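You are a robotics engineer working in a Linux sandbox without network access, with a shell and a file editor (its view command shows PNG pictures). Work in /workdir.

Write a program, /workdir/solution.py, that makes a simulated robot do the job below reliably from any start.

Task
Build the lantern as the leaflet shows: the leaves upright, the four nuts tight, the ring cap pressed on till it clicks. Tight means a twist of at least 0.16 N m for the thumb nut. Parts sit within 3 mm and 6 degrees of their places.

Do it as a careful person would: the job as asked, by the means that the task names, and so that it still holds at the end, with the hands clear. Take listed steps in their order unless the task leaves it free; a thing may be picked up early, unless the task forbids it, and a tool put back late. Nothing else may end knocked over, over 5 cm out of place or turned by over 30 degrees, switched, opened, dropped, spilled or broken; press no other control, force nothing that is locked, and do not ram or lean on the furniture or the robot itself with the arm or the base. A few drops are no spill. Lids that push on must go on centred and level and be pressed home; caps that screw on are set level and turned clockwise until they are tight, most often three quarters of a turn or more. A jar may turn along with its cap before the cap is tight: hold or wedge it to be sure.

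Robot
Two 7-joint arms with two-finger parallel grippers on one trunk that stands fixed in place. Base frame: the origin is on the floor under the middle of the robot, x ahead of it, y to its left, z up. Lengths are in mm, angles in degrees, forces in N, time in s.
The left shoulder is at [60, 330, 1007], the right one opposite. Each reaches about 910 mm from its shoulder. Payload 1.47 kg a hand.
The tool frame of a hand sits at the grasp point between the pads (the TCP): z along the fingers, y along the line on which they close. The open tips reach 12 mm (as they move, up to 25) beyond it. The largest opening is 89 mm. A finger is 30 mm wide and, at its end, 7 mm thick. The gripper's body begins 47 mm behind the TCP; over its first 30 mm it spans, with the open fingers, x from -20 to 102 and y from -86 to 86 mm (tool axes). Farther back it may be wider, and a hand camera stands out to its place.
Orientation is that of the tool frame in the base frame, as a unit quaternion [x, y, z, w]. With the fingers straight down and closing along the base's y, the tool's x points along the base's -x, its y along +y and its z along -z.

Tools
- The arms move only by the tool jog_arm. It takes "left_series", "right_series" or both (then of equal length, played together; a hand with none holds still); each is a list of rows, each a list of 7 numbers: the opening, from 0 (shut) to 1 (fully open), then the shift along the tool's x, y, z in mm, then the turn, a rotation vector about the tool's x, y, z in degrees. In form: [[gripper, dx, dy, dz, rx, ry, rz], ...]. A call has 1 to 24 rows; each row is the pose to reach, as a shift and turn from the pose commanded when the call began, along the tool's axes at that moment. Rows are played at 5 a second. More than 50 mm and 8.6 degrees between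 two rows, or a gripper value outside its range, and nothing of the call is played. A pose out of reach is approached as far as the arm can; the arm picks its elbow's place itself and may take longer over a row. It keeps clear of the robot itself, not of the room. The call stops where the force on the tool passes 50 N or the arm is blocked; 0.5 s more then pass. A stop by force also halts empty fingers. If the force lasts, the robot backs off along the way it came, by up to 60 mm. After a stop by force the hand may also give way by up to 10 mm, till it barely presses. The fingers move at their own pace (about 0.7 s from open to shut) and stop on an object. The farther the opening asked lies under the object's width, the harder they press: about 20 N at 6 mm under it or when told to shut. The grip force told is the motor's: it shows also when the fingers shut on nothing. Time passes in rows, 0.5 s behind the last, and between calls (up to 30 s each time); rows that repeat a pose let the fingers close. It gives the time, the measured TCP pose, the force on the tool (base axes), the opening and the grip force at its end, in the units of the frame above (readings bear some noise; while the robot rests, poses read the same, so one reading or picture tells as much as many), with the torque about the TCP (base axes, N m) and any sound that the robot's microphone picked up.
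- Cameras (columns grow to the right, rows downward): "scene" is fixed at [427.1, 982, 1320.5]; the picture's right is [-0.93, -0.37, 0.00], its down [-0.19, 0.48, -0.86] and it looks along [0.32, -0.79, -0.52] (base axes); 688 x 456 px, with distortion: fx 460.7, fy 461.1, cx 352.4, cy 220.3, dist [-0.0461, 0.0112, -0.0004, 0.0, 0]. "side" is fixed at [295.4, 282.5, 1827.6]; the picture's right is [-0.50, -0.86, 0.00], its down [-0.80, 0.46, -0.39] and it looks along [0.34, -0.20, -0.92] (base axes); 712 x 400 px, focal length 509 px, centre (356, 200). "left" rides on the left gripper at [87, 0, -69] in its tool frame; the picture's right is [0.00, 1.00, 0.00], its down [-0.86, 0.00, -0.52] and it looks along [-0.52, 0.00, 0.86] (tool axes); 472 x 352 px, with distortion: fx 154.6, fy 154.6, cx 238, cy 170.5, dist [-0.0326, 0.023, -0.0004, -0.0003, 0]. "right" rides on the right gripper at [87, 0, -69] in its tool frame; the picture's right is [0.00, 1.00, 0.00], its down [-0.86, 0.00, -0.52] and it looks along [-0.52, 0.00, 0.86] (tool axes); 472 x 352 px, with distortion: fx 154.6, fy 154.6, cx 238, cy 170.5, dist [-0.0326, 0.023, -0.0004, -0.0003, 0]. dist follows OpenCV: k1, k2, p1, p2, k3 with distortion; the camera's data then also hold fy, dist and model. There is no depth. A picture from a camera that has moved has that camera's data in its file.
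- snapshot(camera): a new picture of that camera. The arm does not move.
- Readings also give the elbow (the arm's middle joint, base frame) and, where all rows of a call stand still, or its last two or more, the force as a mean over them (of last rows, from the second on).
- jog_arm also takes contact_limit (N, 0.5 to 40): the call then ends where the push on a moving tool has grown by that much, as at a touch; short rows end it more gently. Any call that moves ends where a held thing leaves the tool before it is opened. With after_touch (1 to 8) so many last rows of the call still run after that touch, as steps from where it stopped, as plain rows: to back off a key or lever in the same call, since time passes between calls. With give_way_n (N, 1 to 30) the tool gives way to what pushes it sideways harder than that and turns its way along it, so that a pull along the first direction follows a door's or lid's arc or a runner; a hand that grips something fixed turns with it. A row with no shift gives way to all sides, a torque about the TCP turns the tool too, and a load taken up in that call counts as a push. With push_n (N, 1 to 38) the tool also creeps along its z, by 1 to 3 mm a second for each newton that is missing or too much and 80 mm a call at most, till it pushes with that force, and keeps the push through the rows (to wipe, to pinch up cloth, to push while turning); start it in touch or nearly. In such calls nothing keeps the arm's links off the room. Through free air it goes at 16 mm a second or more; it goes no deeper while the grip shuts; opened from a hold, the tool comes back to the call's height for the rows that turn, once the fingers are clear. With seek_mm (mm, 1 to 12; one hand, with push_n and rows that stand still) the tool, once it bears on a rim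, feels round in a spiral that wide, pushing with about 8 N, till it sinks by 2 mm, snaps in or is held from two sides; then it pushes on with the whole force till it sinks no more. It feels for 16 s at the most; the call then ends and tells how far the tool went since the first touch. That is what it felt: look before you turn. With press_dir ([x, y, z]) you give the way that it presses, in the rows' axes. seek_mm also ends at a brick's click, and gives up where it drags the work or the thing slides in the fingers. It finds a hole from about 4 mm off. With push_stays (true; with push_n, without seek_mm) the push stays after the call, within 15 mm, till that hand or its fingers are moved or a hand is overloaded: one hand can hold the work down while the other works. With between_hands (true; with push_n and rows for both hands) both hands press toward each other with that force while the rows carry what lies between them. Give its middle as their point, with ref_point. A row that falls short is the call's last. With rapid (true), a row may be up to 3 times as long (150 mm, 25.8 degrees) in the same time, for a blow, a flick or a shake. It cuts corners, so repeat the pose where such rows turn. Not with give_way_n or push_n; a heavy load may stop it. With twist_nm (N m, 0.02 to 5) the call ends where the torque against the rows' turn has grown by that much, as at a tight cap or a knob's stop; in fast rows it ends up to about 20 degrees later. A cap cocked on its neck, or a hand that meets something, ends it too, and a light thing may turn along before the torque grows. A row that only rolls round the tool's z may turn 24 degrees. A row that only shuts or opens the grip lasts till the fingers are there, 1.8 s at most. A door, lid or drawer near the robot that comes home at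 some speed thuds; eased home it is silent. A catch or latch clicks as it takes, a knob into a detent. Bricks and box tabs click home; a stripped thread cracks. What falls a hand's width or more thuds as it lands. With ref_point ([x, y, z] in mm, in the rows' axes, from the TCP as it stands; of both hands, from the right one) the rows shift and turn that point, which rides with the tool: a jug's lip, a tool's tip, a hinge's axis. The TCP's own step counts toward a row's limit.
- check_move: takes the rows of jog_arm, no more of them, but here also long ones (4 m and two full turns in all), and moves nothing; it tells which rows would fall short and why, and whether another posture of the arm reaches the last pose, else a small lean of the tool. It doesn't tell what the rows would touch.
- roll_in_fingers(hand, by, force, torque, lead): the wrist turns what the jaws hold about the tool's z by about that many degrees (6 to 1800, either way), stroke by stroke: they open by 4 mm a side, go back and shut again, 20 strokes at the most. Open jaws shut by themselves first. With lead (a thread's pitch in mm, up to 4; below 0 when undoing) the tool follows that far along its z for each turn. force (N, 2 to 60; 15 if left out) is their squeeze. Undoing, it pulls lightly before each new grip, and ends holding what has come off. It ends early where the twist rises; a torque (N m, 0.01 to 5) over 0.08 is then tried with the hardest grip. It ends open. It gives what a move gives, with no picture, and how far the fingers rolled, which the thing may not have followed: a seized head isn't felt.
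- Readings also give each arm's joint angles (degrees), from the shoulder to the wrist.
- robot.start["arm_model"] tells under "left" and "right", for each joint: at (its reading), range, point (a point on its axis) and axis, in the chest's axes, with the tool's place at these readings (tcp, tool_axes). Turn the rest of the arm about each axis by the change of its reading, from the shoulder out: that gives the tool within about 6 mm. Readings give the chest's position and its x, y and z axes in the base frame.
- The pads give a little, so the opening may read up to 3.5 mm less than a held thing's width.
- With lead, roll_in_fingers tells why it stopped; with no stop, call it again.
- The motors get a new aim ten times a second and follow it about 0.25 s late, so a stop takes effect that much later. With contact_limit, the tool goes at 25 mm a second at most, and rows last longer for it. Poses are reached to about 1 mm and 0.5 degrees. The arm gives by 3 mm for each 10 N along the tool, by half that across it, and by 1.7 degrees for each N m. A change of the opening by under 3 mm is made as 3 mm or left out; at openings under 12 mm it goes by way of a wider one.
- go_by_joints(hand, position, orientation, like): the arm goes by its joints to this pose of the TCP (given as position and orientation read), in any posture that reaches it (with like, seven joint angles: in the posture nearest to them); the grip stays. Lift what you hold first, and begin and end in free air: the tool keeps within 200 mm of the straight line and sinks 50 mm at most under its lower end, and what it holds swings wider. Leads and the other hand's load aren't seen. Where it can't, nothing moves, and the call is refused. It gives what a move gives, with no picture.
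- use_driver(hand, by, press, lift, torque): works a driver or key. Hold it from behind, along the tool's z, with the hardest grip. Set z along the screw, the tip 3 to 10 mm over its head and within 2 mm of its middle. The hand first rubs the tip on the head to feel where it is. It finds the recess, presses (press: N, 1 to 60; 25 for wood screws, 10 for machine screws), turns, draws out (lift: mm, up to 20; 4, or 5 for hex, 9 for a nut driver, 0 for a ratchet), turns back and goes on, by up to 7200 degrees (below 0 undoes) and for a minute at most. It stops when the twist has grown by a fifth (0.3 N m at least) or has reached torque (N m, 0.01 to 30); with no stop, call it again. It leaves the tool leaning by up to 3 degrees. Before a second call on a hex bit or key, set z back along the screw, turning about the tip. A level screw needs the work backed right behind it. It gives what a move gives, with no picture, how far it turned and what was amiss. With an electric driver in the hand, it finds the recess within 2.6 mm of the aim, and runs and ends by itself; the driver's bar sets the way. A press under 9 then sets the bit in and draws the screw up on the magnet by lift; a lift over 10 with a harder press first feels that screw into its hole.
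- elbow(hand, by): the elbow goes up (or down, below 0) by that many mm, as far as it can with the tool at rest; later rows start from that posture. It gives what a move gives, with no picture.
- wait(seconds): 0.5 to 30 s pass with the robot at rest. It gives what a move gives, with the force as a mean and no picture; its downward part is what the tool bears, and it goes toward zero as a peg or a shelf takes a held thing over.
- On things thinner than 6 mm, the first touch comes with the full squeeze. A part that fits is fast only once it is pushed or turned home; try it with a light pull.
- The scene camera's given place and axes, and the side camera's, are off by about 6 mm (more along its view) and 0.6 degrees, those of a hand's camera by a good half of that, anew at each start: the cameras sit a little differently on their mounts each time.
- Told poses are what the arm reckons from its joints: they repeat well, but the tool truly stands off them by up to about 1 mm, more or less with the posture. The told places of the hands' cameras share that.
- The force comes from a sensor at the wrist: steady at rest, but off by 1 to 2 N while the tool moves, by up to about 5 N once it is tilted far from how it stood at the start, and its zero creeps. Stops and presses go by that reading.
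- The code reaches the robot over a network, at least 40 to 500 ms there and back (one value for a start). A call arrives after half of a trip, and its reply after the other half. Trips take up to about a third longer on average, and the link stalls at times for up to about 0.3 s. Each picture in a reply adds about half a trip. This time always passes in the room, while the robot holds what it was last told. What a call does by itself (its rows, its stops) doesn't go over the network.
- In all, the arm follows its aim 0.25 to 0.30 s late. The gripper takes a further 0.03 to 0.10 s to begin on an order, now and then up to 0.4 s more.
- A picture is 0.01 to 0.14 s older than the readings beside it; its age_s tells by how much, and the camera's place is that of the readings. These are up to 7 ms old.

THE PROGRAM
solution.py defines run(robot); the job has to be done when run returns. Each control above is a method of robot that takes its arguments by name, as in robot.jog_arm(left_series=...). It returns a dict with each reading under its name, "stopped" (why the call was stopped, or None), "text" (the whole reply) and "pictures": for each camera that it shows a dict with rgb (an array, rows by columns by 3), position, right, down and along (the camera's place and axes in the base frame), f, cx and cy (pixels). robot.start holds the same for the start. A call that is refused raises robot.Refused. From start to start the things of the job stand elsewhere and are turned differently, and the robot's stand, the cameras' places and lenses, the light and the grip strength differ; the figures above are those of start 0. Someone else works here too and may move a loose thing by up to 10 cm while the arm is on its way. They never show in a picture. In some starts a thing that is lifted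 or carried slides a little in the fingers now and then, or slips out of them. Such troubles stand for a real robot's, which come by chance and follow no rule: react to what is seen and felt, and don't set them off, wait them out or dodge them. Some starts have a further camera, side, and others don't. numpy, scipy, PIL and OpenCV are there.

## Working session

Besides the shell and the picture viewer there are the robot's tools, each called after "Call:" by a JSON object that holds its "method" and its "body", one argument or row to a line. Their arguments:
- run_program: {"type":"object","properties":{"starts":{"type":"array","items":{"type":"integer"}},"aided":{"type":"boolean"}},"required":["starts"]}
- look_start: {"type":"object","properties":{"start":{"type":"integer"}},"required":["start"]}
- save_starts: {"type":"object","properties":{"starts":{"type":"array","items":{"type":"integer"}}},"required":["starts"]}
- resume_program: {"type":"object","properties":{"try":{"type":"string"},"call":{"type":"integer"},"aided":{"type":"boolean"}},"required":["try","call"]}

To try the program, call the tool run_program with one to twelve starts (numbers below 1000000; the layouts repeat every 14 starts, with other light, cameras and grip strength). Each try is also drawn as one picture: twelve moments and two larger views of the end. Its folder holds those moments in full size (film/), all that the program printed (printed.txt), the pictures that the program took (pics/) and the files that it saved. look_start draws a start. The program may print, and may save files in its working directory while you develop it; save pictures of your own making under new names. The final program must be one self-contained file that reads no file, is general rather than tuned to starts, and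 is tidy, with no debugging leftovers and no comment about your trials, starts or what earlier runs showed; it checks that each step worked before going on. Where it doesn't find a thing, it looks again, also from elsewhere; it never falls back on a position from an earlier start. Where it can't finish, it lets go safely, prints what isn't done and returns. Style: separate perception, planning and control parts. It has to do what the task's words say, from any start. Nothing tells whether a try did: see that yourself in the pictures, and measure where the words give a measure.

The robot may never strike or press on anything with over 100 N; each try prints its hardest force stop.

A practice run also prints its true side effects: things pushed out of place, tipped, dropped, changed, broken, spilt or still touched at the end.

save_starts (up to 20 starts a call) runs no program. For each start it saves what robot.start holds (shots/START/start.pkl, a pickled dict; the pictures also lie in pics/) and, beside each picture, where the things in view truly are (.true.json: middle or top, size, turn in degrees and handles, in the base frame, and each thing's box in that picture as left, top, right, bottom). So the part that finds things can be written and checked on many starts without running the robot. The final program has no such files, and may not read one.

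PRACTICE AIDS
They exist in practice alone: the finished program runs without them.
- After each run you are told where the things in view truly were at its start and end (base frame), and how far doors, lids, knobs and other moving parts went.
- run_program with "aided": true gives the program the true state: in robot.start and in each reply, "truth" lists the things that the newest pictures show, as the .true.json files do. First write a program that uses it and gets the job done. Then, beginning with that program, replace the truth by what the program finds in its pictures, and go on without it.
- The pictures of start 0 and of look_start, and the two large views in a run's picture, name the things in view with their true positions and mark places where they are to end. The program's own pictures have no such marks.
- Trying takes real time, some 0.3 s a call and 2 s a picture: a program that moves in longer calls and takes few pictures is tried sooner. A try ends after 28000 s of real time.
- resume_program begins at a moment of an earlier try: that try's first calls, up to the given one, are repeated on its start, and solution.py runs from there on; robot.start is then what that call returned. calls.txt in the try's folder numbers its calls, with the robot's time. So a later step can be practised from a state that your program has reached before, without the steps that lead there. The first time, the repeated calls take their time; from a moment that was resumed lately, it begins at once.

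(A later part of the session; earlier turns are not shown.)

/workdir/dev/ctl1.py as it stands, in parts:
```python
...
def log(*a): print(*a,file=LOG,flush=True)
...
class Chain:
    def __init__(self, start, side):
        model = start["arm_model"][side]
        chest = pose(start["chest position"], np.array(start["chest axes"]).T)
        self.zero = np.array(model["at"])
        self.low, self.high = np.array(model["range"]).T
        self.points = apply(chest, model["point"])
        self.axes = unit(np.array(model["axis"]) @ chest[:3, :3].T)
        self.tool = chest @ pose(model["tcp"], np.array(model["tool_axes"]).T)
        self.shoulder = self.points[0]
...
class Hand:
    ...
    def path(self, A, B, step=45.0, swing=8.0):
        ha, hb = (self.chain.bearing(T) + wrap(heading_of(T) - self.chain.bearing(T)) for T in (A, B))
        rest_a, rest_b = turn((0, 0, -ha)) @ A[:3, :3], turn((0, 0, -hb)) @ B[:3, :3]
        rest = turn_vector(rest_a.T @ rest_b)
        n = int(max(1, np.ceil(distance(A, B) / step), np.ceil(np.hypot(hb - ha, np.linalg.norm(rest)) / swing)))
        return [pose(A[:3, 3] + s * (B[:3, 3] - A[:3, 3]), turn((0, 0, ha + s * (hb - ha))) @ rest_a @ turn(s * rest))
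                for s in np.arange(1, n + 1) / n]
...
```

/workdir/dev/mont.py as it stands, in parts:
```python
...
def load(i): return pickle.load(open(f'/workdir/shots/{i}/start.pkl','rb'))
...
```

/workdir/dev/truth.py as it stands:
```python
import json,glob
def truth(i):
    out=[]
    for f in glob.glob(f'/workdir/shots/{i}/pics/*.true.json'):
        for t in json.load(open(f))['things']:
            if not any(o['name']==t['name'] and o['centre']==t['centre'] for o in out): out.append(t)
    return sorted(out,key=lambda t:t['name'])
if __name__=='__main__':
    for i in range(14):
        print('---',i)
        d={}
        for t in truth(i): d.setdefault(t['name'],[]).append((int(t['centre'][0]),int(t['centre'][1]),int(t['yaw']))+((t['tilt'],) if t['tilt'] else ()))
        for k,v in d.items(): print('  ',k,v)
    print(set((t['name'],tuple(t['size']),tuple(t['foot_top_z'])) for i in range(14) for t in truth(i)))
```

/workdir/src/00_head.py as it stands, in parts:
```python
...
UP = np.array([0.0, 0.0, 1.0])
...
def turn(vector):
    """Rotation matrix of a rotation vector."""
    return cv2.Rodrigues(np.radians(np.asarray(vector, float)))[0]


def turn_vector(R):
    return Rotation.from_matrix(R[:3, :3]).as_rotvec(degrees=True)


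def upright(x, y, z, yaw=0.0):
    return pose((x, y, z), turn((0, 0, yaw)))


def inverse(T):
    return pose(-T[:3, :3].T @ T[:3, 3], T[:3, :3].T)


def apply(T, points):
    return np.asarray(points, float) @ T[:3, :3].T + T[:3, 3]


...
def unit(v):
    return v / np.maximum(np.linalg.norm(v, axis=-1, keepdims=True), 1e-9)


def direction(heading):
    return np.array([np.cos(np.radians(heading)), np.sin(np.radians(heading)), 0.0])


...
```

```bash
cd /workdir; cat > src/10_kit.py <<'EOF'

# ======================================================================================
# Shapes of the kit's parts and of the grippers
# ======================================================================================

TABLE = 740.0
BASE_THICK, ROOF_THICK, POCKET = 22.0, 10.0, 6.0
ROD_OFFSET, ROD_TOP = 58.0, 163.0
POST_HEIGHT, PANE_HEIGHT, NUT_HEIGHT = 125.0, 119.0, 15.0
RACK_THICK, RACK_FLOOR = 18.0, 6.0
CHIMNEY_TOP, STUD_TOP = 60.0, 68.0
FULL_OPENING = 88.8
CORNERS = ((-1, -1), (1, -1), (1, 1), (-1, 1))


def line_samples(a, b, pitch, outward):
    """Rows of (point, tangent, outward direction) along a straight edge."""
    length = np.linalg.norm(b - a)
    n = int(np.clip(round(length / pitch), 2, 24))
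    s = ((np.arange(n) + 1) / (n + 1))[:, None]
    return np.hstack([a + s * (b - a), np.tile((b - a) / length, (n, 1)), np.tile(outward, (n, 1))])


def circle_samples(centre, radius, pitch):
    n = int(np.clip(round(2 * np.pi * radius / pitch), 12, 40))
    t = np.arange(n) * 2 * np.pi / n
    radial = np.stack([np.cos(t), np.sin(t), 0 * t], 1)
    return np.hstack([centre + radius * radial, np.cross(UP, radial), radial])


class Box:
    """A solid; `material` is what it looks like, None if its outline isn't to be used."""

    def __init__(self, centre, half, material=None):
        self.centre, self.half, self.material = np.array(centre, float), np.array(half, float), material

    def hull(self, grow=0.0):
        return self.centre + (self.half + grow) * np.array(list(itertools.product((-1, 1), repeat=3)))

    def gap(self, points):
        d = np.abs(points - self.centre) - self.half
        return np.linalg.norm(np.maximum(d, 0), axis=1) + np.minimum(d.max(1), 0)

    def hides(self, points, eye, grow):
        half = np.maximum(self.half + grow, 0.05)
        start, step = points - self.centre, eye - points
        step = np.where(np.abs(step) < 1e-9, 1e-9, step)
        a, b = (-half - start) / step, (half - start) / step
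        return np.maximum(np.minimum(a, b).max(1), 0) < np.minimum(np.maximum(a, b).min(1), 1)

    def outline(self, eye, pitch):
        sight, edges = eye - self.centre, []
        for k, (si, sj) in itertools.product(range(3), CORNERS):
            i, j = (k + 1) % 3, (k + 2) % 3
            if self.half[k] > 3 and (si * sight[i] > self.half[i]) != (sj * sight[j] > self.half[j]):
                outward = si * np.eye(3)[i] + sj * np.eye(3)[j]
                middle, along = self.centre + outward * self.half, np.eye(3)[k] * self.half
                edges.append(line_samples(middle - along, middle + along, pitch, outward))
        return edges


class Cone:
    """An upright solid of radius r0 at the height z0 and r1 at z1."""

    def __init__(self, z0, r0, z1, r1, material=None, x=0.0, y=0.0, rims=(True, True)):
        self.z0, self.r0, self.z1, self.r1, self.material, self.rims = z0, r0, z1, r1, material, rims
        self.axis, self.slope = np.array([x, y, 0.0]), (r1 - r0) / (z1 - z0)

    def hull(self, grow=0.0):
        return np.vstack([circle_samples(self.axis + z * UP, r + grow, 1e3)[:, :3]
                          for z, r in ((self.z0 - grow, self.r0), (self.z1 + grow, self.r1))])

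    def gap(self, points):
        p = points - self.axis
        z = np.clip(p[:, 2], self.z0, self.z1)
        d = np.stack([(np.hypot(p[:, 0], p[:, 1]) - self.r0 - self.slope * (z - self.z0)) / np.hypot(1, self.slope),
                      np.maximum(self.z0 - p[:, 2], p[:, 2] - self.z1)], 1)
        return np.linalg.norm(np.maximum(d, 0), axis=1) + np.minimum(d.max(1), 0)

    def hides(self, points, eye, grow):
        start, step = points - self.axis, eye - points
        dz = np.where(np.abs(step[:, 2]) < 1e-9, 1e-9, step[:, 2])
        a, b = (self.z0 - grow - start[:, 2]) / dz, (self.z1 + grow - start[:, 2]) / dz
        enter, leave = np.maximum(np.minimum(a, b), 0), np.minimum(np.maximum(a, b), 1)
        r, dr = self.r0 + grow + self.slope * (start[:, 2] - self.z0), self.slope * dz
        A = (step[:, :2] ** 2).sum(1) - dr ** 2
        B = (start[:, :2] * step[:, :2]).sum(1) - r * dr
        C = (start[:, :2] ** 2).sum(1) - r ** 2
        nearest = np.clip(-B / np.maximum(A, 1e-9), enter, leave)
        return (enter < leave) & (np.min([A * t * t + 2 * B * t + C for t in (enter, nearest, leave)], 0) < 0)

    def outline(self, eye, pitch):
        sight, edges = eye - self.axis, []
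        radius = self.r0 + self.slope * (sight[2] - self.z0)
        ends = ((self.z0, self.r0, sight[2] < self.z0), (self.z1, self.r1, sight[2] > self.z1))
        for z, r, face_seen in itertools.compress(ends, self.rims):
            rim = circle_samples(self.axis + z * UP, r, pitch)
            edges.append(rim[(rim[:, 6:] @ sight > radius) != face_seen])
        aside = np.hypot(sight[0], sight[1])
        if aside > abs(radius) and self.z1 - self.z0 > 6:
            for sign in (-1, 1):
                radial = direction(np.degrees(np.arctan2(sight[1], sight[0]) + sign * np.arccos(radius / aside)))
                edges.append(line_samples(self.axis + self.r0 * radial + self.z0 * UP,
                                          self.axis + self.r1 * radial + self.z1 * UP, pitch, radial))
        return edges


class Shape:
    """Solids and dark holes (x, y, z, radius) in a frame at the middle of the part's foot."""

    def __init__(self, solids, holes=(), count=1, symmetry=0):
        self.solids, self.holes, self.count, self.symmetry = solids, holes, count, symmetry
        self.hull = np.vstack([solid.hull() for solid in solids])
        self.height = self.hull[:, 2].max()
        self.radius = np.hypot(self.hull[:, 0], self.hull[:, 1]).max()

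    def outline(self, eye, pitch):
        """Pairs of (material, samples) for the edges that may show from `eye`."""
        edges = [(s.material, e) for s in self.solids if s.material for e in s.outline(eye, pitch)]
        return edges + [("hole", circle_samples(np.array([x, y, z]), r, pitch))
                        for x, y, z, r in self.holes if eye[2] - z > 0.3 * np.hypot(eye[0] - x, eye[1] - y)]


SHAPES = {
    "base": Shape([Box((0, 0, 10.8), (76.8, 76.8, 10.8), "wood")]
                  + [Cone(24, 2.6, ROD_TOP, 2.6, "steel", a * ROD_OFFSET, b * ROD_OFFSET, (False, False))
                     for a, b in CORNERS], symmetry=90),
    "roof": Shape([Box((0, 0, 4.8), (76.8, 76.8, 4.8), "wood"), Cone(10, 43, 32, 18, "copper", rims=(True, False)),
                   Cone(32, 18, CHIMNEY_TOP, 18, "metal", rims=(False, True)),
                   Cone(CHIMNEY_TOP, 8, STUD_TOP, 8, "metal", rims=(False, True))],
                  [(a * ROD_OFFSET, b * ROD_OFFSET, ROOF_THICK, 3.4) for a, b in CORNERS], symmetry=90),
    "post": Shape([Box((0, 0, 62.4), (11.7, 11.7, 62.4), "wood")], [(0, 0, 124, 3.45)], 4, 360),
    "pane": Shape([Box((0, 0, 59.5), (49.3, 1.5, 59.4), "amber")], count=4, symmetry=180),
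    "dish": Shape([Cone(0, 26.8, 20, 26.8, "brass")]),
    "candle": Shape([Cone(0, 20.6, 70, 20.6, "wax"), Cone(70, 1, 77, 1)]),
    "nut": Shape([Cone(0, 7.5, 4.5, 7.5), Cone(4.5, 11.4, NUT_HEIGHT, 11.4, "brass")], [(0, 0, NUT_HEIGHT, 2.85)], 4),
    "cap": Shape([Cone(0, 24.9, 8.7, 24.9, "copper"), Cone(8.7, 24.9, 24, 6), Box((0, 0, 39.5), (15.5, 2, 15.5))],
                 symmetry=180),
    "post rack": Shape([Box((0, 0, 9), (33, 33, 9))]),
    "pane rack": Shape([Box((0, 0, 9), (64, 34, 9))]),
}
RING_CENTRE, RING_RADIUS = 39.5, 13.5


def tip_reach(opening):
    """How far the finger tips stand beyond the TCP; they swing on 55 mm links."""
    return np.sqrt(55.0 ** 2 - (35.5 - (FULL_OPENING - opening) / 2) ** 2) - 30.0


def gripper_solids(opening):
    """Body, knuckles and fingers in the tool frame."""
    tip, half = tip_reach(opening), opening / 2
    solids = [Box((0, 0, -61), (29, 50, 14)), Box((0, 0, -160), (39, 52, 85))]
    for side in (-1, 1):
        solids += [Box((0, side * (half + 4), tip - 19), (15, 4, 19)),
                   Box((0, side * (half + 13), tip - 42), (14, 13, 12)),
                   Box((0, side * (half + 22), tip - 62), (15, 20, 14))]
    return solids


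class Part:
    """A thing of the job. While `hand` names a hand, `pose` is told in that hand's tool frame."""

    def __init__(self, kind, where):
        self.kind, self.shape, self.pose = kind, SHAPES[kind], where
        self.hand, self.mounted = None, False

    def pose_in(self, tools):
        return tools[self.hand] @ self.pose if self.hand else self.pose

    @property
    def xy(self):
        return self.pose[:2, 3]

EOF
cat > src/20_see.py <<'EOF'

# ======================================================================================
# Perception: pictures, and fitting shapes to their edges
# ======================================================================================

def ramp(values, low, high):
    return np.clip((values - low) / (high - low), 0, 1)


class Camera:
    """What is learnt about one camera: how it sits off its told place, and the table's colour in it."""

    def __init__(self, name):
        self.name, self.on_hand = name, name in ("left", "right")
        self.offset, self.table_tint = np.eye(4), None


def told_pose(picture):
    u, _, v = np.linalg.svd(np.array([picture["right"], picture["down"], picture["along"]]).T)
    return pose(picture["position"], u @ v)


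class View:
    """One picture, with the poses and openings of both hands at its time."""

    def __init__(self, camera, picture, tools, openings):
        self.camera, self.tools, self.openings = camera, tools, openings
        self.told, self.nudge = told_pose(picture), np.eye(4)
        self.focal = np.array([picture["f"], picture.get("fy", picture["f"])])
        self.centre = np.array([picture["cx"], picture["cy"]]) - 0.5
        self.lens = np.asarray(picture.get("dist", np.zeros(5)), float)
        self.image = cv2.GaussianBlur(picture["rgb"].astype(np.float32), (0, 0), 0.5)
        self.size = np.array(self.image.shape[1::-1])
        self.maps = {}

    @property
    def pose(self):
        return self.told @ self.camera.offset @ self.nudge

    def pixels(self, local):
        """Pixels of points that are given in the camera's frame."""
        flat = np.clip(local[:, :2] / np.maximum(local[:, 2:], 1e-3), -2.2, 2.2)
        x, y = flat[:, 0], flat[:, 1]
        k1, k2, p1, p2, k3 = self.lens
        rr = x * x + y * y
        r2 = np.minimum(rr, 1.3 * ((self.size / 2 / self.focal) ** 2).sum())
        gain = 1 + r2 * (k1 + r2 * (k2 + r2 * k3))
        bent = np.stack([x * gain + 2 * p1 * x * y + p2 * (rr + 2 * x * x),
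                         y * gain + 2 * p2 * x * y + p1 * (rr + 2 * y * y)], 1)
        return bent * self.focal + self.centre

    def project(self, points, border=2):
        """Pixels of points of the room, and which of them lie in the picture."""
        local = apply(inverse(self.pose), points)
        pixels = self.pixels(local)
        return pixels, (local[:, 2] > 10) & ((pixels >= border) & (pixels <= self.size - 1 - border)).all(1)

    def obstacles(self, parts, clear=("pane",)):
        """Triples of (owner, pose, solid) for the grippers and for the parts that can't be seen through."""
        found = [(None, self.tools[side], solid) for side in self.tools for solid in gripper_solids(self.openings[side])]
        return found + [(part, part.pose_in(self.tools), solid)
                        for part in parts if part.kind not in clear for solid in part.shape.solids]

    def sees(self, points, obstacles, owner=None):
        """Which points lie in the picture with nothing in front of them."""
        seen, eye = self.project(points, 4)[1], self.pose[:3, 3]
        frame = None
        for part, where, solid in obstacles:
            if where is not frame:
                frame, back = where, inverse(where)
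                local, local_eye = apply(back, points), apply(back, eye)
            seen &= ~solid.hides(local, local_eye, -0.5 if part is owner and part else 1.5)
        return seen

    def uncovered(self, parts, grow=3.0):
        """Mask of the pixels that show neither a gripper nor one of the parts."""
        mask, back = np.ones(self.image.shape[:2], np.uint8), inverse(self.pose)
        for _, where, solid in self.obstacles(parts, clear=()):
            local = apply(back @ where, solid.hull(grow))
            if local[:, 2].max() > 20:
                local[:, 2] = np.maximum(local[:, 2], 5)
                if self.camera.on_hand and _ is None and local[:, 1].min() > 0 and local[:, 2].min() <= 5:
                    local[:, 1] = np.maximum(local[:, 1], 10)
                cv2.fillConvexPoly(mask, cv2.convexHull(np.round(self.pixels(local)).astype(np.int32)), 0)
        return mask.astype(np.float32)

    def read(self, picture, pixels):
        """Values of a picture or map at pixels, given in an array of any shape."""
        flat = np.asarray(pixels, np.float32).reshape(-1, 2)
        padded = np.zeros((-(-max(len(flat), 1) // 256) * 256, 2), np.float32)
        padded[:len(flat)] = flat
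        values = cv2.remap(picture, padded.reshape(-1, 256, 2), None, cv2.INTER_LINEAR, borderMode=cv2.BORDER_REPLICATE)
        return values.reshape(len(padded), -1)[:len(flat)].reshape(pixels.shape[:-1] + picture.shape[2:])

    def tints(self):
        """Redness, yellowness and lightness of each pixel, as logarithms."""
        r, g, b = np.log(cv2.GaussianBlur(self.image, (0, 0), 0.6) + 6).transpose(2, 0, 1)
        return np.dstack([r - g, g - b, g])

    def map(self, name):
        """How much each pixel looks like a material (0 to 1); colours are taken against the table's."""
        if not self.maps:
            tints = self.tints()
            like_table = np.abs(tints[..., :2] - self.camera.table_tint[:2]).sum(2) < 0.05
            like_table &= tints[..., 2] > self.camera.table_tint[2] - 0.7
            table = np.median(tints[like_table], 0) if like_table.sum() > 500 else self.camera.table_tint
            red, yellow, light = (tints - table).astype(np.float32).transpose(2, 0, 1)
            lit = ramp(light, -1.9, -1.5)
            leaf = ramp(red - yellow, 0.2, 0.32) * ramp(red, 0.35, 0.45)
            self.maps = {
                "light": light,
                "table": ramp(np.abs(red) + np.abs(yellow) - 0.15 * np.minimum(-light, 0.5).clip(0), 0.09, 0.05)
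                * ramp(light, -0.9, -0.6),
                "paper": ramp(yellow, -0.06, -0.11) * ramp(red, -0.14, -0.09) * ramp(light, -0.6, -0.35),
                "wood": ramp(red, 0.11, 0.18) * ramp(red, 0.44, 0.36) * ramp(yellow, 0.36, 0.25)
                * ramp(light, -0.2, -0.45) * lit,
                "brass": np.maximum(ramp(yellow - 0.9 * red, 0.08, 0.22) * lit,
                                    ramp(light, 0.15, 0.3) * ramp(yellow - red, 0.03, 0.1)),
                "copper": ramp(red, 0.28, 0.38) * ramp(yellow, 0.12, 0.24) * ramp(yellow - red, 0.2, 0.08),
                "amber": np.maximum(ramp(yellow, 0.17, 0.3) * ramp(red, 0.12, 0.19), leaf),
                "leaf": leaf,
                "hole": ramp(light, -0.5, -1.6),
            }
        return self.maps.get(name)


def learn_table_tint(camera, views):
    """The table's colour in this camera: the commonest one where the table top is expected."""
    spots = np.array([(x, y, TABLE) for x in range(520, 920, 10) for y in range(-400, 560, 10)], float)
    tints = []
    for view in views:
        pixels, inside = view.project(spots)
        inside &= view.read(view.uncovered([]), pixels) > 0.9
        tints.append(view.read(view.tints(), pixels[inside]))
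    tints = np.vstack(tints)
    tints = tints[tints[:, 2] > np.percentile(tints[:, 2], 30)]
    tint = np.median(tints, 0)
    for width in (0.15, 0.08, 0.05):
        tint = np.median(tints[np.abs(tints[:, :2] - tint[:2]).sum(1) < width], 0)
    camera.table_tint = tint


class Edges:
    """Where the outline of a part is expected in a view, and how far from there the picture's edges lie."""

    def __init__(self, view, part, obstacles, reach):
        where, back = part.pose_in(view.tools), inverse(view.pose)
        eye = apply(inverse(where), view.pose[:3, 3])
        groups = part.shape.outline(eye, 2.5 * np.linalg.norm(eye) / view.focal[0])
        samples = np.vstack([edge for _, edge in groups] or [np.zeros((0, 9))])
        materials = np.repeat([material for material, _ in groups], [len(edge) for _, edge in groups])
        seen = view.sees(apply(where, samples[:, :3]), obstacles, part)
        samples, materials = samples[seen], materials[seen]
        self.view, self.part, self.count, self.materials = view, part, len(samples), materials
        self.points = apply(where, samples[:, :3])
        self.local = apply(back, self.points)
        self.pixels = view.pixels(self.local)
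        image_of = lambda vectors: view.pixels(self.local + vectors @ (back @ where)[:3, :3].T) - self.pixels
        along = unit(image_of(samples[:, 3:6]))
        across = along[:, ::-1] * (1, -1)
        self.across = across * np.where((across * image_of(samples[:, 6:])).sum(1) < 0, -1, 1)[:, None]
        self.miss, self.weight = self.search(along, reach) if self.count else (np.zeros(0), np.zeros(0))

    def search(self, along, reach):
        view, steps = self.view, np.arange(-reach - 2, reach + 2.01, 0.5)
        line = self.pixels[:, None] + self.across[:, None] * steps[None, :, None]
        profile = np.mean([view.read(view.image, line + k * along[:, None]) for k in (-1, 0, 1)], 0)
        contrast = np.linalg.norm(profile[:, 4:] - profile[:, :-4], axis=2)
        steps, line = steps[2:-2], line[:, 2:-2]
        fits = np.ones_like(contrast)
        for material in set(self.materials):
            chosen = self.materials == material
            if view.map(material) is not None:
                inner, outer = (view.read(view.map(material), line[chosen] + k * self.across[chosen, None]) for k in (-2, 2))
                fits[chosen] = 0.25 + 0.75 * ramp(inner - outer, 0.0, 0.5)
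        peaks = np.zeros_like(contrast)
        peaks[:, 1:-1] = (contrast[:, 1:-1] >= contrast[:, :-2]) & (contrast[:, 1:-1] > contrast[:, 2:])
        merit = peaks * np.sqrt(contrast) * fits * np.exp(-0.5 * (steps / (reach + 0.5)) ** 2)
        rows, best = np.arange(self.count), np.clip(merit.argmax(1), 1, len(steps) - 2)
        before, peak, after = (contrast[rows, best + k] for k in (-1, 0, 1))
        miss = steps[best] + np.clip(0.25 * (before - after) / np.minimum(before - 2 * peak + after, -1e-6), -0.25, 0.25)
        full = np.where(self.materials == "wax", 22.0, 45.0)
        weight = ramp(peak / full, 0.2, 1.0) * fits[rows, best] * (merit.max(1) > 0)
        return miss, weight * np.where(self.materials == "steel", 0.4, 1.0)

    def slopes(self):
        """Change of each sample's place across its edge for each mm that it moves in the camera's frame."""
        return np.stack([((self.view.pixels(self.local + 0.01 * axis) - self.pixels) * self.across).sum(1) * 100
                         for axis in np.eye(3)], 1)


def twist_rows(points, slopes):
    """Derivatives by a shift (mm) and by a turn (degrees) about the origin."""
    return np.hstack([slopes, np.radians(np.cross(points, slopes))])


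def nudged(T, twist, pivot):
    R = turn(twist[3:])
    return pose(pivot + twist[:3] - R @ pivot, R) @ T


RIGID = (0, 0, 0, 0, 0, 0)
ON_TABLE = (15, 15, 0, 0, 0, 15)
ARM_SLACK = (0.35, 0.35, 0.35, 0.05, 0.05, 0.05)
MOUNT_SLACK = (4, 4, 4, 0.4, 0.4, 0.4)


def fit(views, freedom, scenery=(), reaches=(6, 3, 1.5, 1.5), slack=None, calibrate=False):
    """Move parts till their outlines lie on the edges in the views.

    `freedom` gives for each part how far it may be off: three shifts and three turns, along the room's axes
    about the part's foot, or for a held part along the tool's axes about the TCP. `slack` gives the same for the
    views that may move; with `calibrate` the cameras' seats are fitted too. `scenery` may hide the parts.
    """
    unknowns = dict(freedom)
    unknowns.update(slack or {})
    unknowns.update({view.camera: MOUNT_SLACK for view in views if calibrate})
    column = {thing: slice(6 * i, 6 * i + 6) for i, thing in enumerate(unknowns)}
    stiffness = np.maximum(np.concatenate([np.asarray(s, float) for s in unknowns.values()]), 1e-4) ** -2
    moved, everything = np.zeros(len(stiffness)), list(dict.fromkeys([*freedom, *scenery]))
    for reach in reaches:
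        blocks = []
        for view in views:
            obstacles = view.obstacles(everything)
            for part in freedom:
                edges = Edges(view, part, obstacles, reach)
                if edges.count < 3:
                    continue
                slopes = edges.slopes()
                frame = view.tools[part.hand] if part.hand else pose(part.pose[:3, 3])
                rows = {part: twist_rows(apply(inverse(frame), edges.points), slopes @ view.pose[:3, :3].T @ frame[:3, :3])}
                rows.update({thing: -twist_rows(edges.local, slopes) for thing in (view, view.camera) if thing in column})
                columns = np.concatenate([np.arange(len(moved))[column[thing]] for thing in rows])
                blocks.append((columns, np.hstack(list(rows.values())), edges.miss, edges.weight))
        step = np.zeros(len(moved))
        for scale in (reach, reach / 2, reach / 3, reach / 3):
            normal, pull = np.diag(stiffness), -stiffness * moved
            for columns, J, miss, weight in blocks:
                w = 1.5 * weight / (1 + ((miss - J @ step[columns]) / scale) ** 2) ** 2
                normal[np.ix_(columns, columns)] += J.T @ (J * w[:, None])
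                pull[columns] += J.T @ (w * miss)
            step = np.linalg.solve(normal, pull)
        moved += step
        for thing in unknowns:
            twist = step[column[thing]]
            if isinstance(thing, Part):
                thing.pose = nudged(thing.pose, twist, np.zeros(3) if thing.hand else thing.pose[:3, 3])
            elif isinstance(thing, View):
                thing.nudge = thing.nudge @ pose(twist[:3], turn(twist[3:]))
            else:
                thing.offset = thing.offset @ pose(twist[:3], turn(twist[3:]))


def support(views, part, scenery=()):
    """The share of the part's visible outline that the pictures bear out."""
    found = count = 0
    for view in views:
        edges = Edges(view, part, view.obstacles(dict.fromkeys([part, *scenery])), 2.5)
        used = edges.materials != "steel"
        found += (ramp(edges.weight, 0.1, 0.4) * ramp(np.abs(edges.miss), 1.3, 0.7))[used].sum()
        count += used.sum()
    return found / max(count, 12)

EOF
cat > dev/load.py <<'EOF'
import sys,pickle,glob,time
sys.path.insert(0,'/workdir/dev')
for f in sorted(glob.glob('/workdir/src/[0-9]*.py')): exec(compile(open(f).read(),f,'exec'))
from truth import truth
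np.set_printoptions(precision=2,suppress=True,linewidth=200)
MOUNT=pose((87,0,-69),np.array([[0,1,0],[-0.8554,0,-0.518],[-0.518,0,0.8554]]).T)
NM={'lantern base':'base','lantern roof':'roof','corner post':'post','thumb nut':'nut','candle dish':'dish','lantern candle':'candle','ring cap':'cap','leaf pane':'pane'}
def true_parts(s): return [Part(NM[t['name']],upright(*t['centre'][:2],t['foot_top_z'][0],t['yaw'])) for t in truth(s%14)]
def survey_views(s,run='004'):
    cams={n:Camera(n) for n in ('left','right','scene')}; vs=[]
    for side,pic in pickle.load(open(f'/workdir/runs/{run}_start{s}/survey.pkl','rb')):
        vs.append(View(cams[side],pic,{side:told_pose(pic)@inverse(MOUNT)} if side!='scene' else {},{side:88.8}))
    for c in cams.values(): learn_table_tint(c,[v for v in vs if v.camera is c])
    return vs
def overlay(v,parts,scenery=(),k=2,reach=2.5):
    im=cv2.resize(np.clip(v.image,0,255).astype(np.uint8)[:,:,::-1],None,fx=k,fy=k,interpolation=cv2.INTER_CUBIC).copy()
    ob=v.obstacles(dict.fromkeys([*parts,*scenery]))
    for p in parts:
        e=Edges(v,p,ob,reach)
        for u,m,w in zip(e.pixels,e.miss,e.weight):
            cv2.circle(im,tuple((((u+.5)*k-.5)*16).astype(int).tolist()),12,(0,255,0) if abs(m)<.9 and w>.2 else (0,0,255),-1,cv2.LINE_AA,4)
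    return im
def tile(ims,cols,out='/workdir/view/a.png'):
    h=max(i.shape[0] for i in ims); w=max(i.shape[1] for i in ims)
    ims=[cv2.copyMakeBorder(i,0,h-i.shape[0],0,w-i.shape[1],0) for i in ims]
    while len(ims)%cols: ims.append(ims[0]*0)
    cv2.imwrite(out,np.vstack([np.hstack(ims[k:k+cols]) for k in range(0,len(ims),cols)]))
g8=lambda m: cv2.cvtColor(np.clip(m*255,0,255).astype(np.uint8),cv2.COLOR_GRAY2BGR)
EOF
cat > /tmp/t.py <<'EOF'
exec(open('/workdir/dev/load.py').read())
ims=[]
for s,k in ((8,2),(9,8),(11,4),(5,9)):
    v=survey_views(s)[k]; m=v.uncovered([])
    ims+=[(v.image[:,:,::-1]*(0.6+0.4*m[...,None])+(1-m[...,None])*(80,0,0)).astype(np.uint8),(np.dstack([v.map('paper'),v.map('table'),v.map('wood')])*255).astype(np.uint8),(np.dstack([v.map('amber'),v.map('brass'),v.map('copper')])*255).astype(np.uint8)]
tile(ims,3)
EOF
python3 /tmp/t.py
```

```text
(no output)
```

View /workdir/view/a.png

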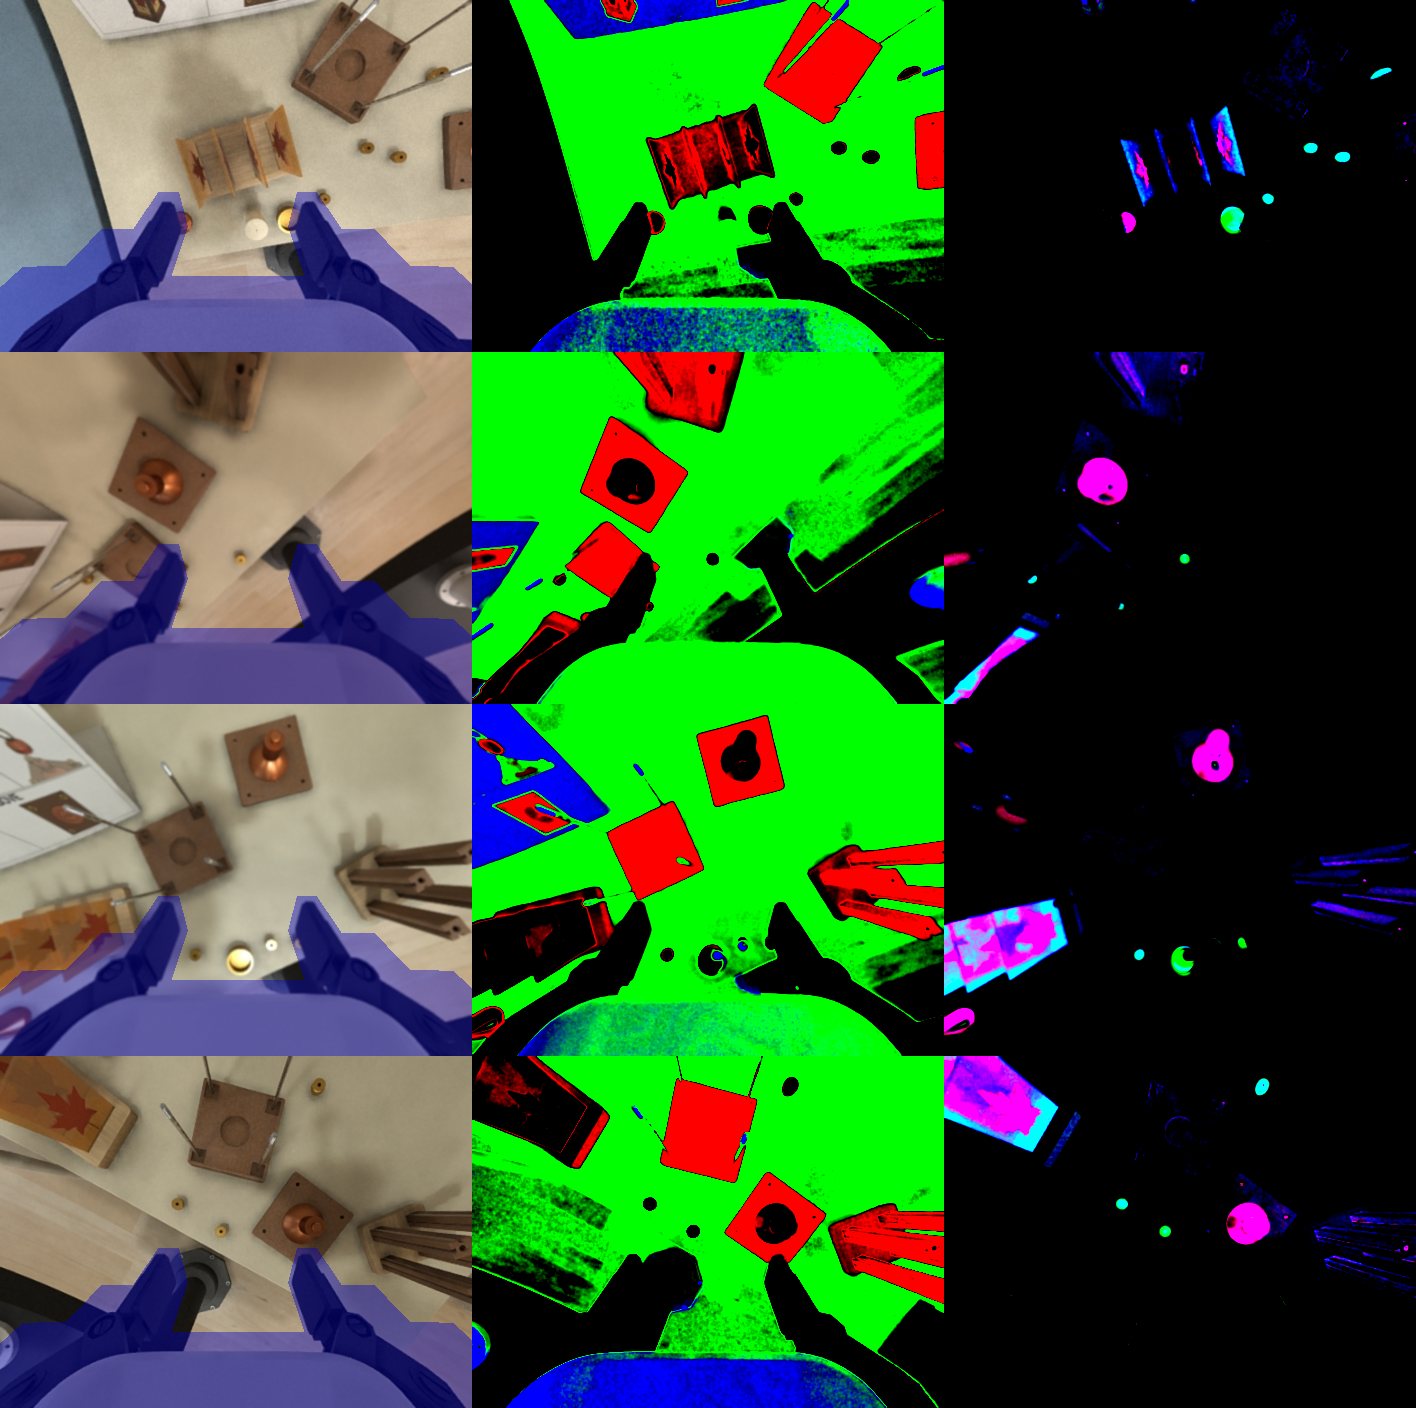

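```bash
cd /workdir; python3 - <<'EOF'
import re
s=open('src/20_see.py').read()
s=s.replace("""        for _, where, solid in self.obstacles(parts, clear=()):
            local = apply(back @ where, solid.hull(grow))
            if local[:, 2].max() > 20:
                local[:, 2] = np.maximum(local[:, 2], 5)
                if self.camera.on_hand and _ is None and local[:, 1].min() > 0 and local[:, 2].min() <= 5:
                    local[:, 1] = np.maximum(local[:, 1], 10)
""","""        for _, where, solid in self.obstacles(parts, clear=()):
            local = apply(back @ where, solid.hull(grow))
            if local[:, 2].max() > 20:
                local[:, 2] = np.maximum(local[:, 2], 5)
""")
open('src/20_see.py','w').write(s)
EOF
cat > /tmp/t.py <<'EOF'
exec(open('/workdir/dev/load.py').read())
xs=np.arange(400,1041,2.); ys=np.arange(-700,861,2.)
X,Y=np.meshgrid(xs[::-1],ys[::-1],indexing='ij')
def over(vs,name,z,med=False):
    P=np.stack([X.ravel(),Y.ravel(),np.full(X.size,z)],1); A=[]
    for v in vs:
        px,ok=v.project(P); ok&=v.read(v.uncovered([]),px)>.5; ok&=np.linalg.norm(P-v.pose[:3,3],axis=1)<600
        a=v.read(v.image/255*0.7/np.exp(v.camera.table_tint[2])*255 if name is None else v.map(name),px); a[~ok]=np.nan; A.append(a)
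    r=np.nan_to_num((np.nanmedian if med else np.nanmean)(A,0)); return r.reshape(X.shape+r.shape[1:])
import warnings; warnings.simplefilter('ignore')
ims=[]
for s in (9,6):
    vs=survey_views(s)[:10]
    ps=true_parts(s); fit(vs,{p:(1,1,0,0,0,1) for p in ps if p.kind in('base','roof')},ps,(8,5,3,2),calibrate=True); print([ (v.camera.offset[:3,3],turn_vector(v.camera.offset)) for v in vs[::5]],[round(support(vs,p,ps),2) for p in ps])
    ims+=[(np.clip(over(vs,None,740,True)[:,:,::-1],0,1)*255).astype(np.uint8),(np.dstack([over(vs,'amber',845),over(vs,'wood',871),over(vs,'leaf',805)])*255).astype(np.uint8),g8(over(vs,'light',810)*1.5+.5),g8(over(vs,'hole',870))]
tile(ims,2)
EOF
time python3 /tmp/t.py
```

```text
[(array([-0.26,  0.68,  2.11]), array([ 0.08, -0.  , -0.12])), (array([-2.03, -1.07, -1.82]), array([ 0.21, -0.27, -0.32]))] [np.float64(0.73), np.float64(0.58), np.float64(0.47), np.float64(0.44), np.float64(0.76), np.float64(0.86), np.float64(0.7), np.float64(0.8), np.float64(0.38), np.float64(0.38), np.float64(0.28), np.float64(0.41), np.float64(0.88), np.float64(0.65), np.float64(0.8), np.float64(0.74)]
[(array([-0.59,  1.21,  5.23]), array([ 0.08,  0.06, -0.17])), (array([2.85, 0.55, 0.13]), array([0.14, 0.12, 0.01]))] [np.float64(0.92), np.float64(0.78), np.float64(0.78), np.float64(0.6), np.float64(0.59), np.float64(0.92), np.float64(0.8), np.float64(0.85), np.float64(0.51), np.float64(0.26), np.float64(0.28), np.float64(0.27), np.float64(0.96), np.float64(0.9), np.float64(0.89), np.float64(0.89)]
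real	0m12.258s
user	0m18.798s
sys	0m0.586s
```

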